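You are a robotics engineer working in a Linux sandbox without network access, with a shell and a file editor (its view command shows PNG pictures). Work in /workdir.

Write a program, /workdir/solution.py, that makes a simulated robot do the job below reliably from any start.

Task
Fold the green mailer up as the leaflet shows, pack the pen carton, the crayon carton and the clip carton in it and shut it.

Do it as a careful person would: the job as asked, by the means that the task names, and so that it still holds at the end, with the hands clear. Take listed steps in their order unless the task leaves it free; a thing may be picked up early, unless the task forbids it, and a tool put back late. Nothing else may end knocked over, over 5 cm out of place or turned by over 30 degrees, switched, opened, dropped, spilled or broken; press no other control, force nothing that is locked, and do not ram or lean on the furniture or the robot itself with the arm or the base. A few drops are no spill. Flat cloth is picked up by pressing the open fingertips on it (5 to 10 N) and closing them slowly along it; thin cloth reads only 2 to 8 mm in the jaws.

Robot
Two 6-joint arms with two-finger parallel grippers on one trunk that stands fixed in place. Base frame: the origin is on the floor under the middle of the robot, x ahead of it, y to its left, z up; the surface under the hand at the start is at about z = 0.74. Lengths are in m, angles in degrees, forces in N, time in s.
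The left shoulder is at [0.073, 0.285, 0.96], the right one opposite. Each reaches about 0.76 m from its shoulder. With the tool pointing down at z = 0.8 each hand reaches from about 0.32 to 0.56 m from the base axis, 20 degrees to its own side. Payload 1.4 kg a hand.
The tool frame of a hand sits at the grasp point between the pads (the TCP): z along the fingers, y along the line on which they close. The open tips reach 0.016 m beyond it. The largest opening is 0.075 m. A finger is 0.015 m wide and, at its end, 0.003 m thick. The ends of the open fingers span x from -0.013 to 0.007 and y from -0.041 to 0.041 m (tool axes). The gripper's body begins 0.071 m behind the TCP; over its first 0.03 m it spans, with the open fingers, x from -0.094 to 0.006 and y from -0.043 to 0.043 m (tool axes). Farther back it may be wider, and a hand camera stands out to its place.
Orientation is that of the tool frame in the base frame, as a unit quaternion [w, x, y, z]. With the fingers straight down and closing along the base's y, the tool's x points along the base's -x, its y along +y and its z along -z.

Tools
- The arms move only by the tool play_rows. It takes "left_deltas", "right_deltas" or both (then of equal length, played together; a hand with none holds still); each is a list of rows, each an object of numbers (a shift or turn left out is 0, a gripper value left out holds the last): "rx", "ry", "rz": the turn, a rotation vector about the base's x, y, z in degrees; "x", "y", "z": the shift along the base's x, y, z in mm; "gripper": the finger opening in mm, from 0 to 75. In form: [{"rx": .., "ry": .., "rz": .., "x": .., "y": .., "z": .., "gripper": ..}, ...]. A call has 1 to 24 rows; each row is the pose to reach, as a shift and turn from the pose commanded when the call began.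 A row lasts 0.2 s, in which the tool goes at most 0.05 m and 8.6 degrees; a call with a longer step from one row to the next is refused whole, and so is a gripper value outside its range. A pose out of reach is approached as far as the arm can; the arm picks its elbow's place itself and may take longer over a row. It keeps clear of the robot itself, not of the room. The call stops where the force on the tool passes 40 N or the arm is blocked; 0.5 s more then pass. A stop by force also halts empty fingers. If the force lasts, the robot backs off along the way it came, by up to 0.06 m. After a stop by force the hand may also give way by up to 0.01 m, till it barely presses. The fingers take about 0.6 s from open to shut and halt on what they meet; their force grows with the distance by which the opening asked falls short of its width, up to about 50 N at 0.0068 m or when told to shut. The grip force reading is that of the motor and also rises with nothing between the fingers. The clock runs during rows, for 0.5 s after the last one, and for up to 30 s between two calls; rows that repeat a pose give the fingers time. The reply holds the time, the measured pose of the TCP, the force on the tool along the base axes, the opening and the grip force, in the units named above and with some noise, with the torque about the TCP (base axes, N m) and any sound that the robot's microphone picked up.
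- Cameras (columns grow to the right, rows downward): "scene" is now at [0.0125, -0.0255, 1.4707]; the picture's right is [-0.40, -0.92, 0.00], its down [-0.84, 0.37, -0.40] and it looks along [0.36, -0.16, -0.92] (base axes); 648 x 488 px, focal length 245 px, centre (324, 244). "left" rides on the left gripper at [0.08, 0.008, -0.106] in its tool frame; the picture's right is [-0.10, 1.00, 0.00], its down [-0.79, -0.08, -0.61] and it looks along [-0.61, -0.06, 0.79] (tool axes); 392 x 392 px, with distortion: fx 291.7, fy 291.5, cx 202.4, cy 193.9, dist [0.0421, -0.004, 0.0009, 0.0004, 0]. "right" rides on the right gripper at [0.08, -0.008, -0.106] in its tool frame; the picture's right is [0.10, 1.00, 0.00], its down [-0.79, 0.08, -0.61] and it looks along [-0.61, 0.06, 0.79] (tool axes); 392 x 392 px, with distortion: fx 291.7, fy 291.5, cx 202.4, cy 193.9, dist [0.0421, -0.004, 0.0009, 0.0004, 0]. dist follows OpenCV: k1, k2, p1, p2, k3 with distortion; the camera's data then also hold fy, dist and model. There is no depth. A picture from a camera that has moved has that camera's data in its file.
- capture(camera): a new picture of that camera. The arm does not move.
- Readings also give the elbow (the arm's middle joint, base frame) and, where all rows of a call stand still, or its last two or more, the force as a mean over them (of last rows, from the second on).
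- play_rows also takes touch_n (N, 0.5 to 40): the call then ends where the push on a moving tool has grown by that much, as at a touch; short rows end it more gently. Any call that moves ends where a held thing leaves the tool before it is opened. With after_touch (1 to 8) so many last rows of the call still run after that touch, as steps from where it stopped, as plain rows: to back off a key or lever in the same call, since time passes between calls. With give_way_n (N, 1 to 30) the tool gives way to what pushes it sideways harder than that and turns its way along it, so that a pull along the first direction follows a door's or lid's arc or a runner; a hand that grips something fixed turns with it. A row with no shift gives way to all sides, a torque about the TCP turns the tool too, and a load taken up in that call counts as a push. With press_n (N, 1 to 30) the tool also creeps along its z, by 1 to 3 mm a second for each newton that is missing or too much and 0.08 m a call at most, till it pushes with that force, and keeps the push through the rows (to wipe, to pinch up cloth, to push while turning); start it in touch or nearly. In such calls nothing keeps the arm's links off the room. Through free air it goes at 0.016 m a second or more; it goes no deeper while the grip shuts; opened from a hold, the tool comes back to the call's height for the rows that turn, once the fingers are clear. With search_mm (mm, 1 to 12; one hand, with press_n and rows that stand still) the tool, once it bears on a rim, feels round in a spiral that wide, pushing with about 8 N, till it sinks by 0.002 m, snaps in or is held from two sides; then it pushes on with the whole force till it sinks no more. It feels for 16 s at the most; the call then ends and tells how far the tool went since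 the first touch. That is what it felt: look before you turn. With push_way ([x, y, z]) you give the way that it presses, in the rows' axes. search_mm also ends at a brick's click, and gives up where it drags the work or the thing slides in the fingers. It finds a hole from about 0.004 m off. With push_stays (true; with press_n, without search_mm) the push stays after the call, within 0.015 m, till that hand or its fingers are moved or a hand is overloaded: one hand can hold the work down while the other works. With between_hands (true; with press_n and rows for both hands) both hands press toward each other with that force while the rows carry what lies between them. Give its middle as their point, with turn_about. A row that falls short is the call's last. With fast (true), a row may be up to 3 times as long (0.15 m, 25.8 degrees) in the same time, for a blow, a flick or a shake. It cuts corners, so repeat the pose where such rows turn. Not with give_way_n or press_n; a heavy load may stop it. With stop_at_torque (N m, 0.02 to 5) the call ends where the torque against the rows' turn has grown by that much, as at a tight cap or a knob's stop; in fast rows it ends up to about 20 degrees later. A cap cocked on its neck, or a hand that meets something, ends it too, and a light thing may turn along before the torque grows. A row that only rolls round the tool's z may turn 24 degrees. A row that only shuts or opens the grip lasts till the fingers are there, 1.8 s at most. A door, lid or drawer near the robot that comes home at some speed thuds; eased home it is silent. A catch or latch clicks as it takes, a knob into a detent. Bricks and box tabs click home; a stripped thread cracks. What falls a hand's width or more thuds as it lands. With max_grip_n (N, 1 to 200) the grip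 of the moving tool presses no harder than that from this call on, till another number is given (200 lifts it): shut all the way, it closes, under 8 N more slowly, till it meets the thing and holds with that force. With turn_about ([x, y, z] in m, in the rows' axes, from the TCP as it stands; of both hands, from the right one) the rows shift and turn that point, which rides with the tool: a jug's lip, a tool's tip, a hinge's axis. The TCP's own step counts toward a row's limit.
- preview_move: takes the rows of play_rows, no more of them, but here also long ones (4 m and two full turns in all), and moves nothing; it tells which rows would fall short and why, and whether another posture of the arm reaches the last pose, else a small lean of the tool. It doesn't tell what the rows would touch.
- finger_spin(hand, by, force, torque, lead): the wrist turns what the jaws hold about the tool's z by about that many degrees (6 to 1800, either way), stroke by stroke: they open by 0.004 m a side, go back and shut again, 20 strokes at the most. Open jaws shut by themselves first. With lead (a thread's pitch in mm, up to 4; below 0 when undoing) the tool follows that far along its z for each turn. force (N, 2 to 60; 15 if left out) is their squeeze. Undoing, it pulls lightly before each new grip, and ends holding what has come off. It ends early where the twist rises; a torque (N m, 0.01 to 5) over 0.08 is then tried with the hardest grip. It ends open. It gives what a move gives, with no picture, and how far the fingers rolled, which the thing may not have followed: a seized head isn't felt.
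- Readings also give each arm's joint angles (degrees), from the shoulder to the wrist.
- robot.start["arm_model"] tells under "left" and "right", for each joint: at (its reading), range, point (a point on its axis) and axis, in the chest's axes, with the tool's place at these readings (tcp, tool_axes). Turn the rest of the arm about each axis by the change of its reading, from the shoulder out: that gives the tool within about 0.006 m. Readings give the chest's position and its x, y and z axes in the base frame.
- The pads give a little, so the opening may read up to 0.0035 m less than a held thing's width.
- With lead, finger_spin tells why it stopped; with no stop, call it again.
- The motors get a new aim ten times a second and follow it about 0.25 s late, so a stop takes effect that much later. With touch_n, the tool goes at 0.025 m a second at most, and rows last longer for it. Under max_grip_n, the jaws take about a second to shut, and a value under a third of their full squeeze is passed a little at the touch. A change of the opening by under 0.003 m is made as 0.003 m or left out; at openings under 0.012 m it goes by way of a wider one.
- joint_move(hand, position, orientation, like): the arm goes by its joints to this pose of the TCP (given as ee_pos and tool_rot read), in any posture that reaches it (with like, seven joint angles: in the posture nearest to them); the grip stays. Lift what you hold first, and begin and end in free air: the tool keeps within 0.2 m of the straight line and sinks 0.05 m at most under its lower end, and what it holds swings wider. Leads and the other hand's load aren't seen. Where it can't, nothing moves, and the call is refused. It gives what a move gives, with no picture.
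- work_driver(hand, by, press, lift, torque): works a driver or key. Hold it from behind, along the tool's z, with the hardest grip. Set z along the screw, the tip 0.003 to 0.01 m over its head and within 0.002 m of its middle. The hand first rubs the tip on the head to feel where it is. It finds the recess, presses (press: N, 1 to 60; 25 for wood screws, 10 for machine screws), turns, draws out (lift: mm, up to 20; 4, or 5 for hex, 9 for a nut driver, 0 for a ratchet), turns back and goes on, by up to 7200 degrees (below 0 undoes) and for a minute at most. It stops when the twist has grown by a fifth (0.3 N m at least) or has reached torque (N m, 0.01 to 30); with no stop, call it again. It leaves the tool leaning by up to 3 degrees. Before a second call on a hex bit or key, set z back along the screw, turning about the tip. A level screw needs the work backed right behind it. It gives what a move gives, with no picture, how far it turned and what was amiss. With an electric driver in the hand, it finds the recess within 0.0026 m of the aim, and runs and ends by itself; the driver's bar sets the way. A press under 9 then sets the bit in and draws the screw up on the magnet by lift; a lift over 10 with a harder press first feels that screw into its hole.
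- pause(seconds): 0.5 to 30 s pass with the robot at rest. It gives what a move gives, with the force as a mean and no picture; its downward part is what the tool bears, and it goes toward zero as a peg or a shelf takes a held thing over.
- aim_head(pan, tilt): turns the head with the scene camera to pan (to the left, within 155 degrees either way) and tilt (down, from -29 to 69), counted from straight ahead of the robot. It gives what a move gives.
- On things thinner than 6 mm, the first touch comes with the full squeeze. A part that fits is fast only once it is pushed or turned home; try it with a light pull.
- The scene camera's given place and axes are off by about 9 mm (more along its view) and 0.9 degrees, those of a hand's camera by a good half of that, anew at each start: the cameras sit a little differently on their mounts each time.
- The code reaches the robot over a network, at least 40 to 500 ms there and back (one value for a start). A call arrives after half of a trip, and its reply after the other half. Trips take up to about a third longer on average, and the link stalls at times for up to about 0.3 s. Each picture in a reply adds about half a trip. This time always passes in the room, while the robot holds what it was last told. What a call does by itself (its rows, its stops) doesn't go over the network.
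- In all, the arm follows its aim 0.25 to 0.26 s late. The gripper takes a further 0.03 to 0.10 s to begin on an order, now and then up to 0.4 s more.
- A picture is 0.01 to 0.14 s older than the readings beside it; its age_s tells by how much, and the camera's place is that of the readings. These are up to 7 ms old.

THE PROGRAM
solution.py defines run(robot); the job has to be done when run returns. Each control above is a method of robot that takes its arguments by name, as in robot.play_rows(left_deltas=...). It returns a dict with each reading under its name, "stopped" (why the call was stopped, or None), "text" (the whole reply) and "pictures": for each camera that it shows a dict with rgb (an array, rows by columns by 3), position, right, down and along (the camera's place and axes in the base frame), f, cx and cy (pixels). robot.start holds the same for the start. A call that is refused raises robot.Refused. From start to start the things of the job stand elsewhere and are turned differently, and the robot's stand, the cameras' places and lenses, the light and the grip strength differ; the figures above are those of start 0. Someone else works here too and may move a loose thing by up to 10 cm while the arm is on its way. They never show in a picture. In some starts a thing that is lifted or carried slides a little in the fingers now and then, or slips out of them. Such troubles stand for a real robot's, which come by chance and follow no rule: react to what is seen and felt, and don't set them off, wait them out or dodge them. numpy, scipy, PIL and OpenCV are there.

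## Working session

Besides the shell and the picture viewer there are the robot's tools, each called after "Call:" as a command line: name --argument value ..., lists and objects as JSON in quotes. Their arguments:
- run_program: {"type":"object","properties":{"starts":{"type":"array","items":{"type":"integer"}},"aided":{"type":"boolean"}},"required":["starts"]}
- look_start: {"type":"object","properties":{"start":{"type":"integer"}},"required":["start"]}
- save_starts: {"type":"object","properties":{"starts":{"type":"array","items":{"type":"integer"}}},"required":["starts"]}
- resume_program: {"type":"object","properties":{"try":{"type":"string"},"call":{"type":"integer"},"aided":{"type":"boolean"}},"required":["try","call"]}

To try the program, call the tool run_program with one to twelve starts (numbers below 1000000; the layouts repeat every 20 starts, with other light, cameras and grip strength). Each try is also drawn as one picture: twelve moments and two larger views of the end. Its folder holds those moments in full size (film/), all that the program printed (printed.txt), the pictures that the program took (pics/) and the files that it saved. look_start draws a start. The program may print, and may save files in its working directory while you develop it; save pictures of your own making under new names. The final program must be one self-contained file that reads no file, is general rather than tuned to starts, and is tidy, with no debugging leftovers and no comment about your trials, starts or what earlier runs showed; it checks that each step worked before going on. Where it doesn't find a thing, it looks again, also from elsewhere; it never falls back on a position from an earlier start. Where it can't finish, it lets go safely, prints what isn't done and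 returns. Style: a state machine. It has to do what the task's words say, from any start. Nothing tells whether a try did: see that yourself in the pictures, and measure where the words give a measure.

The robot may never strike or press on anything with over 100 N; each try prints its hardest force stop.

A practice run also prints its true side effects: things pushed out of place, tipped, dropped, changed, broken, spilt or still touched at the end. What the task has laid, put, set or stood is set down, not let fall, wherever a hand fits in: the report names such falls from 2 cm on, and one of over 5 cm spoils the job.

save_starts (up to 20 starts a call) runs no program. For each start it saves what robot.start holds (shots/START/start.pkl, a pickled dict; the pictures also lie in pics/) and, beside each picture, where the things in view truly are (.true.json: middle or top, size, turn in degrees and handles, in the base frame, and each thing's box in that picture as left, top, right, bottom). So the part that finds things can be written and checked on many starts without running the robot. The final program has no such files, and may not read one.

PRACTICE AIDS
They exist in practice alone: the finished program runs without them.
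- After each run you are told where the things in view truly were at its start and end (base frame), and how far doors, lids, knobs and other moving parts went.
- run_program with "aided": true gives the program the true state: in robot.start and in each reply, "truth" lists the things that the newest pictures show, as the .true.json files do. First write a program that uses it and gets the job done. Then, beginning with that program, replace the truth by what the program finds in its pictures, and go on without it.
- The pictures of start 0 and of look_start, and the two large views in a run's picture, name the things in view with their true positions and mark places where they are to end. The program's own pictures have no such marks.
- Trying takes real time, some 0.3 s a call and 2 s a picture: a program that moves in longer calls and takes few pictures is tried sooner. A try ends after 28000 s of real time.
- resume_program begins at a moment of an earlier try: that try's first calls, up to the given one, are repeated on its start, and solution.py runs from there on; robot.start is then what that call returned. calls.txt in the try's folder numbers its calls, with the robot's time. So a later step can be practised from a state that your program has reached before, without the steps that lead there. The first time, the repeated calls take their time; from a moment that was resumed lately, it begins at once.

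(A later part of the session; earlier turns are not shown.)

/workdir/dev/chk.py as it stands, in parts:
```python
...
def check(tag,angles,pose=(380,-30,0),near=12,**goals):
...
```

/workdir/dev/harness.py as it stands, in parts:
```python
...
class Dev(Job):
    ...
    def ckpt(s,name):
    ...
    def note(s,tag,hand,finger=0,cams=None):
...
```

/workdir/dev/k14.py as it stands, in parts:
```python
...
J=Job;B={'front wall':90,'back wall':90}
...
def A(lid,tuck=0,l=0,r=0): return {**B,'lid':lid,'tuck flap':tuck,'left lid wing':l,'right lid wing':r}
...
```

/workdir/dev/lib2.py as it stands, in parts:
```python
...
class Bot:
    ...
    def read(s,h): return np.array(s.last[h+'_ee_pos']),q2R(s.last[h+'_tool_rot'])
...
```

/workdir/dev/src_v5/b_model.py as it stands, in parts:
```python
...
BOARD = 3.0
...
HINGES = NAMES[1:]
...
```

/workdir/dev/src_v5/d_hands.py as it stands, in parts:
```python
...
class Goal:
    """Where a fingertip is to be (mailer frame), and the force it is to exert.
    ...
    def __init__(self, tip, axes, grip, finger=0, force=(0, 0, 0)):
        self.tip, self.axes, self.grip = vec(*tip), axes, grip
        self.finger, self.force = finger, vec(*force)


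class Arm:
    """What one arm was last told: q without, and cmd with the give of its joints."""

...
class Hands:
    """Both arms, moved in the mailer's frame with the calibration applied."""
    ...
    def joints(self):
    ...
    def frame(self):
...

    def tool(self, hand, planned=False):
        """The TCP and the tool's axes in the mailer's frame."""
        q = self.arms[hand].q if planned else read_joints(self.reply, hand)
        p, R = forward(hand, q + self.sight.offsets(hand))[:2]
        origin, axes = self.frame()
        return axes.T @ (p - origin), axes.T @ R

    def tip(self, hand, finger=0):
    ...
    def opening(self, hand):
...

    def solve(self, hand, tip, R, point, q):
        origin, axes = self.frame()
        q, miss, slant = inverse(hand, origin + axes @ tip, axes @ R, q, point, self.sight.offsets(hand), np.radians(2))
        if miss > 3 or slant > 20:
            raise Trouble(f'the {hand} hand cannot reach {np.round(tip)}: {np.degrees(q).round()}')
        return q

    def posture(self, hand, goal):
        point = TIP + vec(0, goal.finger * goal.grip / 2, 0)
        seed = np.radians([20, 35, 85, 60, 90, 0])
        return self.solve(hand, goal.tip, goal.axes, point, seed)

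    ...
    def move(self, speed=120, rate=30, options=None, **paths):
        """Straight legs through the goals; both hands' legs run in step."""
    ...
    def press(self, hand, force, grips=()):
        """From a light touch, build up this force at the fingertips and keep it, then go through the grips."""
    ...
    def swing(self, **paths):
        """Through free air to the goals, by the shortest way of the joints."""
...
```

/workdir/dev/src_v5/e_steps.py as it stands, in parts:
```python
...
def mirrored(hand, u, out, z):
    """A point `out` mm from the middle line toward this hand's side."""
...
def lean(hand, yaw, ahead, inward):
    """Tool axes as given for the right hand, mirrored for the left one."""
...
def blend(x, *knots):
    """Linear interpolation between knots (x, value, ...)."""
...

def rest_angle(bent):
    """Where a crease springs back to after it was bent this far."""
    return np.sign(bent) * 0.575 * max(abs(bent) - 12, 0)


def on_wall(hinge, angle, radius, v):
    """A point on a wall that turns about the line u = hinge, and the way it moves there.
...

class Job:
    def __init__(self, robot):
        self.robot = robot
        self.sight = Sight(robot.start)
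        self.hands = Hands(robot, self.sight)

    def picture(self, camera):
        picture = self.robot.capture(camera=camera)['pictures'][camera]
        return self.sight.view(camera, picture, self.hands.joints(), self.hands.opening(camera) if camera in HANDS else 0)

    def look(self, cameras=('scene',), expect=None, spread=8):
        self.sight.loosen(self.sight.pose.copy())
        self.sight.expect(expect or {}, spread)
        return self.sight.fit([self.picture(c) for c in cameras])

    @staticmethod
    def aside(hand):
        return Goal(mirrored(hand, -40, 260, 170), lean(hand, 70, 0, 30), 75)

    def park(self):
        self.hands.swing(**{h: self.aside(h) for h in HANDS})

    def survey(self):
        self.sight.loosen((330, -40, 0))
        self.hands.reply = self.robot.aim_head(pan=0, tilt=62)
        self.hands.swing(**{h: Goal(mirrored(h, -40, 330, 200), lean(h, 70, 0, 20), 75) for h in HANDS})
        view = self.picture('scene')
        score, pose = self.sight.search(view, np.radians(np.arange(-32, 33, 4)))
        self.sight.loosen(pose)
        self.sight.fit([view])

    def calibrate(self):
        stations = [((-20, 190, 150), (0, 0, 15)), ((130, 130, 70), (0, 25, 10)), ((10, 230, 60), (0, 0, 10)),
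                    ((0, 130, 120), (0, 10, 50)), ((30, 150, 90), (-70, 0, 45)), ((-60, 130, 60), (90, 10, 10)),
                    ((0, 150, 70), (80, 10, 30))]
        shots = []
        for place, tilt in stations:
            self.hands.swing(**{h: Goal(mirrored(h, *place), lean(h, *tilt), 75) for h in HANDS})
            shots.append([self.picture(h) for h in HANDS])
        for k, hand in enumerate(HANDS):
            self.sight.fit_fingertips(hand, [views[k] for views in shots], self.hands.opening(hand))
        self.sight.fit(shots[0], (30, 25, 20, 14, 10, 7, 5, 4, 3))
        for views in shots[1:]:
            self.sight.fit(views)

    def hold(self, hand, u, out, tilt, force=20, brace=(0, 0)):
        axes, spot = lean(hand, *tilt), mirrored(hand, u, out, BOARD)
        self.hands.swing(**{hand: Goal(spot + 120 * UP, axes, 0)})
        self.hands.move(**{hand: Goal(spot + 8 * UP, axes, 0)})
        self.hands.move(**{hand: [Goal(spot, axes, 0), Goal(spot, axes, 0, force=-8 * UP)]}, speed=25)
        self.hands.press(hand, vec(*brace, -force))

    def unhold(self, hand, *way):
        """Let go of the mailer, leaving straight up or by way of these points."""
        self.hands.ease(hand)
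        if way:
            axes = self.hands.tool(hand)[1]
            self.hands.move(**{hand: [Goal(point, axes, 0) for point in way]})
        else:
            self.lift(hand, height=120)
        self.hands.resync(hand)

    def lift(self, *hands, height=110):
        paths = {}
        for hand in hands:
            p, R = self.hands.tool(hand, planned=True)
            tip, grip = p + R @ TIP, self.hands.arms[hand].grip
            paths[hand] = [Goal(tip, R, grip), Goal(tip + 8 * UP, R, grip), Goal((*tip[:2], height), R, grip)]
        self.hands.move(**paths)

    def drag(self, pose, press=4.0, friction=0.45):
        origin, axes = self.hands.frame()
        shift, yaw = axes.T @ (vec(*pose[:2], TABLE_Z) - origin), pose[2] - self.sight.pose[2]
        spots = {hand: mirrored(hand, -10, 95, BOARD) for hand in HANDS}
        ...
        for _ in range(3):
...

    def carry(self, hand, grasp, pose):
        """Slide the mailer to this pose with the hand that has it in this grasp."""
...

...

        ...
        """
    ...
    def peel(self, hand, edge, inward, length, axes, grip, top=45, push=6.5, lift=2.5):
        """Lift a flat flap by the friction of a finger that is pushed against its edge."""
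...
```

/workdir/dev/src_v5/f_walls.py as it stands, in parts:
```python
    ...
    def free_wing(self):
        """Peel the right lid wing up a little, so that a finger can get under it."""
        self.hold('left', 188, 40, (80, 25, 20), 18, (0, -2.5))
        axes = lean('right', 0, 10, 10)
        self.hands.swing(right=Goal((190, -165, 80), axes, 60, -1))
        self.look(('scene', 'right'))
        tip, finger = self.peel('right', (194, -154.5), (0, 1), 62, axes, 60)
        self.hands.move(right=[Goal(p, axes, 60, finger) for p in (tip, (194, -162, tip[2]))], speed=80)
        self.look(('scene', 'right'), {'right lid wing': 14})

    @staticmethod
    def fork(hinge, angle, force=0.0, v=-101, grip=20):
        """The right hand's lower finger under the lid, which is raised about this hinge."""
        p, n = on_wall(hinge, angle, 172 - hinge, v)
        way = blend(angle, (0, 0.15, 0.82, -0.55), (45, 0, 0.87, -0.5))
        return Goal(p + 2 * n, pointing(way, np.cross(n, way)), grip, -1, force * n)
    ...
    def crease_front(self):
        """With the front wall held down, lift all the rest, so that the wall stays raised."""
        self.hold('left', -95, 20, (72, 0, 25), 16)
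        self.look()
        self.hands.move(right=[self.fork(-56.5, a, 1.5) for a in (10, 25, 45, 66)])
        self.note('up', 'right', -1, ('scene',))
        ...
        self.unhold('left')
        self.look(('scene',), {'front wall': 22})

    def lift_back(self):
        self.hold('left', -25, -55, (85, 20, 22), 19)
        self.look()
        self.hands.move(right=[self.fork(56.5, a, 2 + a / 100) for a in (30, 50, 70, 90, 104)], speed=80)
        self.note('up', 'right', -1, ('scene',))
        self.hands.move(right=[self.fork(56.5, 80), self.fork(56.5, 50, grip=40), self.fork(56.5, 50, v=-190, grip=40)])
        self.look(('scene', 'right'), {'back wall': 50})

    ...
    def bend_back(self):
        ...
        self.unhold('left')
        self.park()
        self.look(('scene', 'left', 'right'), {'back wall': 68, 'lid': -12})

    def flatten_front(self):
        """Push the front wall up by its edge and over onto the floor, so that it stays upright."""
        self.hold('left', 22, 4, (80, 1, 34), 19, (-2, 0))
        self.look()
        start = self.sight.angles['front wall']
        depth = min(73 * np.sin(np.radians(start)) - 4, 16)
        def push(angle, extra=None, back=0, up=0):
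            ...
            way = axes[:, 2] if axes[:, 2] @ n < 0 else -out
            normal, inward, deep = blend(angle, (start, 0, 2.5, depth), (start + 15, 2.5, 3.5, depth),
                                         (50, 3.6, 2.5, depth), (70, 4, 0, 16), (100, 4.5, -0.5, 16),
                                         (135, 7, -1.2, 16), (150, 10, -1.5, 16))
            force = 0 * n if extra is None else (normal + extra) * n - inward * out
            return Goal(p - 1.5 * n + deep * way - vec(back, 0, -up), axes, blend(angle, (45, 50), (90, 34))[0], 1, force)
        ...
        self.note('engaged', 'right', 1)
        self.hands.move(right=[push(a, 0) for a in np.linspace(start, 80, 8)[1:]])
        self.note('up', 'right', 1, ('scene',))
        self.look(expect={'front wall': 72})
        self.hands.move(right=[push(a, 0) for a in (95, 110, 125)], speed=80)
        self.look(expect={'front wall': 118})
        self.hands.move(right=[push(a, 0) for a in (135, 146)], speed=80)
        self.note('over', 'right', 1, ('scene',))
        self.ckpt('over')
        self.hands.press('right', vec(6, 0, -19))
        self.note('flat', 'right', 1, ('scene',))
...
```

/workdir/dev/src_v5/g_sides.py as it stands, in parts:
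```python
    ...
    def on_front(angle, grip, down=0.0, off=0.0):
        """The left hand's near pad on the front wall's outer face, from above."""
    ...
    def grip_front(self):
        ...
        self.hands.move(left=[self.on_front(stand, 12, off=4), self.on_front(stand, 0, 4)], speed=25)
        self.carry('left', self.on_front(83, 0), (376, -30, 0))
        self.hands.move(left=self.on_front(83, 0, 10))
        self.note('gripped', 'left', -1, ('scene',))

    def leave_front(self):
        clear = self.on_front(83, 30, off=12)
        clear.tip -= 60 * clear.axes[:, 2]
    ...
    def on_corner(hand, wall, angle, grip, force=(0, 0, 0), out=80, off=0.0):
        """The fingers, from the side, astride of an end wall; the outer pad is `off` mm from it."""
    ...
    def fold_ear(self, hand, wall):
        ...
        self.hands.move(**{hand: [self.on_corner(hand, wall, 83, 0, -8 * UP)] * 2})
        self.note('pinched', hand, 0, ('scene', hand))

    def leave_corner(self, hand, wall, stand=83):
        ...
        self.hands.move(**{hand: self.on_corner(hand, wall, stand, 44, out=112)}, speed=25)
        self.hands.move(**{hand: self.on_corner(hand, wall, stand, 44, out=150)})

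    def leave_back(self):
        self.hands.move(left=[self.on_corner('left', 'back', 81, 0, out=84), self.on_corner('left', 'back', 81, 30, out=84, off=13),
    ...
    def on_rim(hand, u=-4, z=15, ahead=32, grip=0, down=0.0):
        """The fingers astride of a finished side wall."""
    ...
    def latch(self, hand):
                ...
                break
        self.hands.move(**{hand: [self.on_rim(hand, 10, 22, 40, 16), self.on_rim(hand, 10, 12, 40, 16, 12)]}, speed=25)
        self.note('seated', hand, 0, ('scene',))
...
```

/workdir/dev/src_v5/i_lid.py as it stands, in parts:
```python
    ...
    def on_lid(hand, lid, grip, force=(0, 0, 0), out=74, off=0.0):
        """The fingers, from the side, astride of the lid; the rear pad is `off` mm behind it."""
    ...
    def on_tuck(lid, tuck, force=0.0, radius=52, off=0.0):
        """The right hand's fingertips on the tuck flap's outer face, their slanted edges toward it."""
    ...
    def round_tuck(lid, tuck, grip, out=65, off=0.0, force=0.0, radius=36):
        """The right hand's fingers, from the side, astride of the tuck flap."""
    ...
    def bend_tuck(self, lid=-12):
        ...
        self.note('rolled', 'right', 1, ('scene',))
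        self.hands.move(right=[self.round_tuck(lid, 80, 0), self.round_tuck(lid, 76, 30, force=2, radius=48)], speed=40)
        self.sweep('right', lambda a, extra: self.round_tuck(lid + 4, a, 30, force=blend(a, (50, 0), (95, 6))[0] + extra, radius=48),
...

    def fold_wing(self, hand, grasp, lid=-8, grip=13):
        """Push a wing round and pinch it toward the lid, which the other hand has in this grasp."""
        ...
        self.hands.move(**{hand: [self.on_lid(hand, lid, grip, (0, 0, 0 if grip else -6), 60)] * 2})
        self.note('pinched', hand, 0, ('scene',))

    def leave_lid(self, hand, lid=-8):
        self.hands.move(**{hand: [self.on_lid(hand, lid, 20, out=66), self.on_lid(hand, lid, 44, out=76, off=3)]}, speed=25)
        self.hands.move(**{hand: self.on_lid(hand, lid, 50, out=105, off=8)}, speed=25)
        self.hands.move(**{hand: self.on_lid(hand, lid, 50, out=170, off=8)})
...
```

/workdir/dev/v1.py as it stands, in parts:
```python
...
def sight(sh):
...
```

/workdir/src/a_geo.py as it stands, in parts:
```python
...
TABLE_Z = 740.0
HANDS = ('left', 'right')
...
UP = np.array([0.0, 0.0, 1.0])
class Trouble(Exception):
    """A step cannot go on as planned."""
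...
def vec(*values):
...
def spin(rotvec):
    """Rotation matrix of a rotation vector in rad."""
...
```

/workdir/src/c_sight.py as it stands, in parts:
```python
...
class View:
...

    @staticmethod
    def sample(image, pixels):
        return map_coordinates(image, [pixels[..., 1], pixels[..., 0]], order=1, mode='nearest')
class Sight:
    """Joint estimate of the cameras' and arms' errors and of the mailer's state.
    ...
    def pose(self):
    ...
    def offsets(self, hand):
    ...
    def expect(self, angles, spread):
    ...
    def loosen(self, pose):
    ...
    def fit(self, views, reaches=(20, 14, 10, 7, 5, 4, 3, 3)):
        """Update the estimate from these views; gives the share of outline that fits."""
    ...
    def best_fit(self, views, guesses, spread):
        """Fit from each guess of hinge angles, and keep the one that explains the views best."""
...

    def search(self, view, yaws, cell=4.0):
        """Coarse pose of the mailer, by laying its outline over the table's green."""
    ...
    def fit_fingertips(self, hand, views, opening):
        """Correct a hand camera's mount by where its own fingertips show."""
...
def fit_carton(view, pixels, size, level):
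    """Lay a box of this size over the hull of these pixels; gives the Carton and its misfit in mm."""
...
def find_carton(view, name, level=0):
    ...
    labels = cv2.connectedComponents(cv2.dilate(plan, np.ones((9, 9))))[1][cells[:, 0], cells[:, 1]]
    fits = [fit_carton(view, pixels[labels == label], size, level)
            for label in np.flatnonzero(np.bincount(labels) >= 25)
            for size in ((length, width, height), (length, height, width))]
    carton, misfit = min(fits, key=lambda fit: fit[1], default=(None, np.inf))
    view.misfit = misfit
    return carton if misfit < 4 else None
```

```bash
cd /workdir; python3 - <<'E'
s=open('src/c_sight.py').read()
s=s.replace('''    fits = [fit_carton(view, pixels[labels == label], size, level)
            for label in np.flatnonzero(np.bincount(labels) >= 25)
            for size in ((length, width, height), (length, height, width))]
    carton, misfit = min(fits, key=lambda fit: fit[1], default=(None, np.inf))
    view.misfit = misfit
    return carton if misfit < 4 else None
''','''    best, least = None, 3.5
    for label in np.flatnonzero(np.bincount(labels) >= 25):
        for size, doubt in (((length, width, height), 0), ((length, height, width), 1)):
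            carton, misfit = fit_carton(view, pixels[labels == label], size, level)
            if misfit + doubt < least:
                best, least = carton, misfit + doubt
    view.misfit = least  # DEV
    return best
''')
s=s.replace('''    def search(self, view, yaws, cell=4.0):''','''    def track(self, views, guesses, spread):
        """Follow the mailer to where the views show it, the first being the scene's.

        If it is not where it was, search the table. If that fails too, the estimate stays.
        """
        self.loosen(self.pose.copy())
        before = self.x.copy(), self.cov.copy()
        share = self.best_fit(views, guesses, spread)
        if share < 0.55:
            near = share, self.x, self.cov
            self.x, self.cov = before[0].copy(), before[1].copy()
            self.expect(guesses[0], spread)
            unmoved = 0, self.x.copy(), self.cov.copy()
            self.place(views[0])
            self.loosen(self.search(views[0], self.pose[2] + np.radians(np.arange(-36, 37, 6)))[1])
            share = self.best_fit(views, guesses, spread)
            if share < max(0.5, near[0] + 0.1):
                share, self.x, self.cov = near if near[0] > 0.35 else unmoved
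        return share

    def search(self, view, yaws, cell=4.0):''')
open('src/c_sight.py','w').write(s)

s=open('src/d_hands.py').read()
s=s.replace('''    def solve(self, hand, tip, R, point, q):''','''    def solve(self, hand, tip, R, point, q, leeway=20):''')
s=s.replace("slant > 20:","slant > leeway:")
s=s.replace('''    def posture(self, hand, goal):''','''    def posture(self, hand, goal, leeway=20):''')
s=s.replace("point, seed)","point, seed, leeway)")
s=s.replace('''    def tool(self, hand, planned=False):''','''    def local(self, point):
        """A point of the base frame in the mailer's frame."""
        origin, axes = self.frame()
        return axes.T @ (point - origin)

    def tool(self, hand, planned=False):''')
s=s.replace('''        origin, axes = self.frame()
        return axes.T @ (p - origin), axes.T @ R
''','''        return self.local(p), self.frame()[1].T @ R
''')
s=s.replace('''        self.finger, self.force = finger, vec(*force)
''','''        self.finger, self.force = finger, vec(*force)

    def shifted(self, shift, grip=None, force=(0, 0, 0)):
        return Goal(self.tip + shift, self.axes, self.grip if grip is None else grip, self.finger, force)
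''')
open('src/d_hands.py','w').write(s)

s=open('src/e_steps.py').read()
a=s.index('class Job:');b=s.index('    def unhold')
s=s[:a]+'''class Job:
    def __init__(self, robot):
        self.robot = robot
        self.sight = Sight(robot.start)
        self.hands = Hands(robot, self.sight)
        self.home, self.locked, self.packed = None, {}, []

    def picture(self, camera):
        picture = self.robot.capture(camera=camera)['pictures'][camera]
        return self.sight.view(camera, picture, self.hands.joints(), self.hands.opening(camera) if camera in HANDS else 0)

    def angle(self, hinge):
        return self.sight.angles[hinge]

    def look(self, *guesses, hands=(), spread=8):
        """Find the mailer's pose and creases anew, from the best of these guesses of what has changed."""
        angles = self.sight.angles
        self.sight.expect({name: 0 for name in HINGES if abs(angles[name]) < 4}, 1.5)
        self.sight.expect({name: angles[name] for name in HINGES if abs(angles[name]) >= 4}, 3)
        self.sight.expect(self.locked, 0.7)
        return self.sight.track([self.picture(camera) for camera in ('scene', *hands)], guesses or [{}], spread)

    def inspect(self, *guesses):
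        """Look with the hands clear and with all cameras, if need be from elsewhere too."""
        for goal in (self.aside, self.stood_back):
            self.hands.swing(**{hand: goal(hand) for hand in HANDS})
            if self.look(*guesses, hands=HANDS) > 0.5:
                return
        raise Trouble('the mailer cannot be made out')

    def require(self, hinge, least):
        if self.angle(hinge) < least:
            raise Trouble(f'the {hinge} stands at only {self.angle(hinge):.0f} degrees')

    @staticmethod
    def aside(hand):
        return Goal(mirrored(hand, -40, 260, 170), lean(hand, 70, 0, 30), 75)

    def over_table(self, hand, x, out, z, *tilt):
        """A goal that is given in the base frame, with z over the table."""
        return Goal(self.hands.local(mirrored(hand, x, out, TABLE_Z + z)), self.hands.frame()[1].T @ lean(hand, *tilt), 75)

    def stood_back(self, hand):
        return self.over_table(hand, 270, 430, 200, 70, 0, 10)

    def survey(self):
        self.sight.loosen((330, 0, 0))
        for tilt, x in ((62, 270), (52, 220)):
            self.robot.aim_head(pan=0, tilt=tilt)
            self.hands.swing(**{hand: self.over_table(hand, x, 400, 200, 70, 0, 15) for hand in HANDS})
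            view = self.picture('scene')
            self.sight.loosen(self.sight.search(view, np.radians(np.arange(-40, 41, 4)))[1])
            if self.sight.fit([view]) > 0.5:
                self.home = self.sight.pose.copy()
                return
        raise Trouble('the mailer is not to be seen')

    def calibrate(self):
        """Picture the flat blank from many postures, to learn how the arms and cameras are off."""
        stations = [((-20, 190, 150), (0, 0, 15)), ((130, 130, 70), (0, 25, 10)), ((10, 230, 60), (0, 0, 10)),
                    ((0, 130, 120), (0, 10, 50)), ((30, 150, 90), (-70, 0, 45)), ((-60, 130, 60), (90, 10, 10)),
                    ((0, 150, 70), (80, 10, 30))]
        shots = []
        for place, tilt in stations:
            goals = {hand: Goal(mirrored(hand, *place), lean(hand, *tilt), 75) for hand in HANDS}
            goals = {hand: self.clear_of_trunk(hand, goal) for hand, goal in goals.items()}
            self.hands.swing(**goals)
            shots.append([self.picture(hand) for hand in HANDS])
        for k, hand in enumerate(HANDS):
            self.sight.fit_fingertips(hand, [views[k] for views in shots], self.hands.opening(hand))
        shares = [self.sight.fit(shots[0], (30, 25, 20, 14, 10, 7, 5, 4, 3))] + [self.sight.fit(views) for views in shots[1:]]
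        print('shares', np.round(shares, 2) * 100, np.degrees([self.sight.offsets(h) for h in HANDS]).ravel())  # DEV
        if np.mean(shares) < 0.6:
            raise Trouble('the pictures of the blank do not agree')

    def clear_of_trunk(self, hand, goal):
        """The goal, taken at the work place if the blank lies far from it."""
        x, y, yaw = self.sight.pose
        return Goal(self.hands.local(vec(np.clip(x, 320, 390), np.clip(y, -70, 60), TABLE_Z) + goal.tip),
                    spin(-UP * yaw) @ goal.axes, goal.grip)

    def hold(self, hand, u, out, tilt, force=20, brace=(0, 0), guess=None):
        """Press the mailer down with shut fingers, and see where that has left it."""
        down = Goal(mirrored(hand, u, out, BOARD), lean(hand, *tilt), 0)
        self.hands.swing(**{hand: down.shifted(120 * UP)})
        self.hands.move(**{hand: down.shifted(8 * UP)})
        self.hands.move(**{hand: [down, down.shifted(0, force=-8 * UP)]}, speed=25)
        self.hands.press(hand, vec(*brace, -force))
        self.look(guess or {})
        if np.linalg.norm(self.hands.tip(hand) - down.tip) > 32:
            raise Trouble('the mailer is not where the hand holds it')

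'''+s[b:]
s=s.replace('''    def carry(self, hand, grasp, pose):''','''    def centre(self, x):
        """Bring the blank to this distance, square and between the arms, but no farther back than it is borne."""
        target = vec(max(x, self.home[0] - 45), max(self.home[1], -35), 0)
        for _ in range(4):
            if (np.abs(self.sight.pose - target) < (12, 20, 0.08)).all():
                return
            self.drag(target)
            self.inspect()
        raise Trouble('the blank will not slide')

    def carry(self, hand, grasp, pose):''')
s=s.replace('''def rest_angle(bent):
    """Where a crease springs back to after it was bent this far."""
    return np.sign(bent) * 0.575 * max(abs(bent) - 12, 0)


''','')
open('src/e_steps.py','w').write(s)

s=open('src/f_walls.py').read()
a=s.index("        self.hold('left', 188");b=s.index('    @staticmethod\n    def fork')
s=s[:a]+'''        self.hold('left', 188, 40, (80, 25, 20), 18, (0, -2.5))
        axes = lean('right', 0, 10, 10)
        self.hands.swing(right=Goal((190, -165, 80), axes, 60, -1))
        self.look(hands=['right'])
        for push in (6.5, 8, 5.5):
            if self.angle('right lid wing') > 9:
                break
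            tip, finger = self.peel('right', (194, -154.5), (0, 1), 62, axes, 60, push=push)
            self.hands.move(right=[Goal(p, axes, 60, finger) for p in (tip, (194, -162, tip[2]), (190, -165, 80))], speed=80)
            self.look({'right lid wing': 18}, {'right lid wing': 0}, hands=['right'])
        self.require('right lid wing', 9)

'''+s[b:]
s=s.replace('''        self.hold('left', -95, 20, (72, 0, 25), 16)
        self.look()
''','''        self.hold('left', -95, 20, (72, 0, 25), 16, guess={'right lid wing': 25})
''')
s=s.replace('''        self.look(('scene',), {'front wall': 22})
''','''        self.sight.expect({'front wall': 21}, 5)
''')
s=s.replace('''        self.hold('left', -25, -55, (85, 20, 22), 19)
        self.look()
''','''        self.hold('left', -25, -55, (85, 20, 22), 19, guess={'back wall': 16, 'lid': 4, 'right lid wing': 32})
''')
s=s.replace("self.look(('scene', 'right'), {'back wall': 50})","""self.look(*({'back wall': a, 'lid': 0, 'right lid wing': 20} for a in (48, 25, 0)), hands=['right'])
        self.require('back wall', 30)""")
s=s.replace('''        self.park()
        self.look(('scene', 'left', 'right'), {'back wall': 68, 'lid': -12})
''','''        self.inspect({'back wall': 70, 'lid': -14}, {'back wall': 50, 'lid': 0})
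        self.require('back wall', 60)
''')
s=s.replace('''19, (-2, 0))
        self.look()
''','''19, (-2, 0))
''')
s=s.replace('''            normal, inward, deep = blend(angle, (start, 0, 2.5, depth), (start + 15, 2.5, 3.5, depth),
                                         (50, 3.6, 2.5, depth), (70, 4, 0, 16), (100, 4.5, -0.5, 16),
                                         (135, 7, -1.2, 16), (150, 10, -1.5, 16))
''','''            normal, inward, deep = blend(angle, (20, 2.5, 2.5, depth), (36, 2.5, 3.5, depth), (50, 3.6, 2.5, depth),
                                         (70, 4, 0, 16), (100, 4.5, -0.5, 16), (135, 7, -1.2, 16), (150, 10, -1.5, 16))
            normal *= np.clip((angle - start) / 15, 0, 1)
''')
s=s.replace("np.linspace(start, 80, 8)[1:]","np.linspace(start, max(80, start + 5), 8)[1:]")
s=s.replace("self.look(expect={'front wall': 72})","self.look({'front wall': 70}, {'front wall': start})\n        self.require('front wall', 45)")
s=s.replace("self.look(expect={'front wall': 118})","self.look({'front wall': 122})")
s=s.replace("        self.ckpt('over')\n","")
s+='''        self.look(*({'front wall': wall, 'left front ear': ears, 'right front ear': ears}
                    for wall, ears in ((81, -33), (74, -12))), hands=['right'])
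        self.unhold('left')
'''
open('src/f_walls.py','w').write(s)

s=open('src/g_sides.py').read()
s=s.replace("self.carry('left', self.on_front(83, 0), (376, -30, 0))","self.carry('left', self.on_front(83, 0), self.work_place(376, 5))")
s=s.replace('''        self.note('gripped', 'left', -1, ('scene',))

    def leave_front''','''        self.note('gripped', 'left', -1, ('scene',))
        self.look({'front wall': 83}, spread=3)

    def leave_front''')
s=s.replace('''        self.note('pinched', hand, 0, ('scene', hand))
''','''        self.note('pinched', hand, 0, ('scene',))
        self.look({ear: 172, f'{wall} wall': 84}, spread=3)
        if not 3.3 < self.hands.opening(hand) < 9:
            raise Trouble(f'the {ear} is not between the fingers')
''')
s=s.replace('''self.on_corner(hand, wall, stand, 44, out=150)})
''','''self.on_corner(hand, wall, stand, 44, out=150)})
        self.sight.expect({f'{hand} {wall} ear': 100}, 4)
''')
s=s.replace('''        self.look()
        for step in ((95''','''        self.look({f'{hand} outer wall': 90, f'{hand} wall top': 68, f'{hand} inner wall': 10}, spread=5)
        for step in ((95''')
s=s.replace('''        self.hands.move(**{hand: [self.on_rim(hand, 10, 22''','''        else:
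            raise Trouble(f'the tabs of the {hand} wall have not clicked')
        self.locked.update({f'{hand} {name}': 90 for name in ('outer wall', 'wall top', 'inner wall', 'front ear', 'back ear')})
        self.locked.update({'front wall': 89.5, 'back wall': 90})
        self.hands.move(**{hand: [self.on_rim(hand, 10, 22''')
open('src/g_sides.py','w').write(s)
s=open('src/e_steps.py').read()
s=s.replace('''    def centre(self, x):''','''    def work_place(self, x, aside=0):
        """A pose for the mailer at this distance, square to the robot and clear of what lies to its right."""
        return vec(x, max(self.home[1], -35) + aside, 0)

    def centre(self, x):''')
s=s.replace("target = vec(max(x, self.home[0] - 45), max(self.home[1], -35), 0)","target = self.work_place(max(x, self.home[0] - 45))")
open('src/e_steps.py','w').write(s)

s=open('src/i_lid.py').read()
a=s.index("        self.hands.move(right=[self.round_tuck(lid, 80, 0)");b=s.index("    def fold_wing")
s=s[:a]+'''        self.hands.move(right=[self.round_tuck(lid, 56, 0), self.round_tuck(lid, 50, 30, off=12),
                               self.round_tuck(lid, 50, 30, 130, 12)], speed=80)
        self.look({'tuck flap': 48}, {'tuck flap': 20})
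        self.require('tuck flap', 35)

    def press_tuck(self, lid=-8):
        """Push the tuck flap down past square, so that it keeps a good bend."""
        start = self.angle('tuck flap')
        self.hands.swing(right=[self.on_tuck(lid, start, off=50).shifted(vec(-60, -90, 20)), self.on_tuck(lid, start, off=40).shifted(-60 * vec(1, 0, 0))])
'''+s[b:]
open('/tmp/i_try.py','w').write(s)
E
```

```text
(no output)
```

```bash
cd /workdir; cat dev/k14.py | head -12; cat > dev/k17.py <<'E'
exec(open('dev/k14.py').read().split('for pose')[0])
for pose in((376,-35,-3),(385,60,0)):
  print(pose)
  for t,off in((48,25),(48,0),(70,0),(94,0),(110,0),(124,0)): check(f'press{t}',A(-8,t,0,16),pose,8,left=J.on_lid('left',-12,0,-6*UP,80),right=J.on_tuck(-8,t,5*(t>60),off=off))
  g=J.on_tuck(-8,48,off=25).shifted(vec(0,-110,0));check('side',A(-8,48,0,16),pose,8,right=g)
E
python3 dev/k17.py
```

```text
exec(open('dev/chk.py').read())
J=Job;B={'front wall':90,'back wall':90}
for s in HANDS:
    for n in('front ear','back ear','outer wall','wall top','inner wall'): B[f'{s} {n}']=90
def A(lid,tuck=0,l=0,r=0): return {**B,'lid':lid,'tuck flap':tuck,'left lid wing':l,'right lid wing':r}
for pose in((385,-35,0),(350,20,0)):
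  print(pose)
  check('grip',A(-14),pose,3,left=J.on_lid('left',-14,60,out=80,off=24))
  for t in(-25,0,45,90,110): check(f'tuck{t}',A(-4,max(t,0)),pose,5,left=J.on_lid('left',-4,0,out=80),right=J.on_tuck(-4,t,4))
  check('pinch',A(-4,60,0,172),pose,0,left=J.on_lid('left',-4,0,out=80),right=J.on_lid('right',-4,0,out=64))
  check('pinch2',A(-4,60,172,172),pose,0,left=J.on_lid('left',-4,0,out=64),right=J.on_lid('right',-4,0,out=64))
  for l,t in((0,85),(25,88),(45,90),(45,112),(62,105)): check(f'close{l},{t}',A(l,t,93,93),pose,5,left=J.behind_lid(l,4),right=J.on_tuck(l,t,4,v=-35))
(376, -35, -3)
press48: [l f+1>lid:0 f+1>llw:0 f-1>lid:4 f-1>llw:5 tip+1>lid:0 tip+1>llw:0 tip-1>lid:4 tip-1>llw:5] [r J4lim9] gap 119/116 (cam-tip)
press48: [l f+1>lid:0 f+1>llw:0 f-1>lid:4 f-1>llw:5 tip+1>lid:0 tip+1>llw:0 tip-1>lid:4 tip-1>llw:5] [r f+1>tf:6 f-1>tf:2 tip+1>tf:0 tip-1>tf:0] gap 104/104 (tip-tip)
press70: [l f+1>lid:0 f+1>llw:0 f-1>lid:4 f-1>llw:5 tip+1>lid:0 tip+1>llw:0 tip-1>lid:4 tip-1>llw:5] [r f-1>tf:5 tip+1>tf:0 tip-1>tf:0] gap 93/91 (tip-tip)
press94: [l f+1>lid:0 f+1>llw:0 f-1>lid:4 f-1>llw:5 tip+1>lid:0 tip+1>llw:0 tip-1>lid:4 tip-1>llw:5] [r tip+1>tf:0 tip-1>tf:0] gap 80/79 (tip-tip)
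press110: [l f+1>lid:0 f+1>llw:0 f-1>lid:4 f-1>llw:5 tip+1>lid:0 tip+1>llw:0 tip-1>lid:4 tip-1>llw:5] [r tip+1>tf:1 tip-1>tf:0] gap 72/72 (tip-tip)
press124: [l f+1>lid:0 f+1>llw:0 f-1>lid:4 f-1>llw:5 tip+1>lid:0 tip+1>llw:0 tip-1>lid:4 tip-1>llw:5] [r tip+1>tf:2 tip-1>tf:0] gap 67/67 (tip-tip)
side: [r]
(385, 60, 0)
press48: [l f+1>lid:0 f+1>llw:0 f-1>lid:4 f-1>llw:5 tip+1>lid:0 tip+1>llw:0 tip-1>lid:4 tip-1>llw:5] [r J3lim-16] gap 122/116 (cam-tip)
press48: [l f+1>lid:0 f+1>llw:0 f-1>lid:4 f-1>llw:5 tip+1>lid:0 tip+1>llw:0 tip-1>lid:4 tip-1>llw:5] [r J3lim-10 f+1>tf:6 f-1>tf:0 tip+1>tf:0 tip-1>tf:0] gap 105/105 (tip-tip)
press70: [l f+1>lid:0 f+1>llw:0 f-1>lid:4 f-1>llw:5 tip+1>lid:0 tip+1>llw:0 tip-1>lid:4 tip-1>llw:5] [r J3lim-2 f-1>tf:5 tip+1>tf:0 tip-1>tf:0] gap 93/88 (tip-tip)
press94: [l f+1>lid:0 f+1>llw:0 f-1>lid:4 f-1>llw:5 tip+1>lid:0 tip+1>llw:0 tip-1>lid:4 tip-1>llw:5] [r tip+1>tf:0 tip-1>tf:0] gap 80/77 (tip-tip)
press110: [l f+1>lid:0 f+1>llw:0 f-1>lid:4 f-1>llw:5 tip+1>lid:0 tip+1>llw:0 tip-1>lid:4 tip-1>llw:5] [r tip+1>tf:1 tip-1>tf:0] gap 72/72 (tip-tip)
press124: [l f+1>lid:0 f+1>llw:0 f-1>lid:4 f-1>llw:5 tip+1>lid:0 tip+1>llw:0 tip-1>lid:4 tip-1>llw:5] [r tip+1>tf:2 tip-1>tf:0] gap 67/67 (tip-tip)
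side: [r J4lim8]
```

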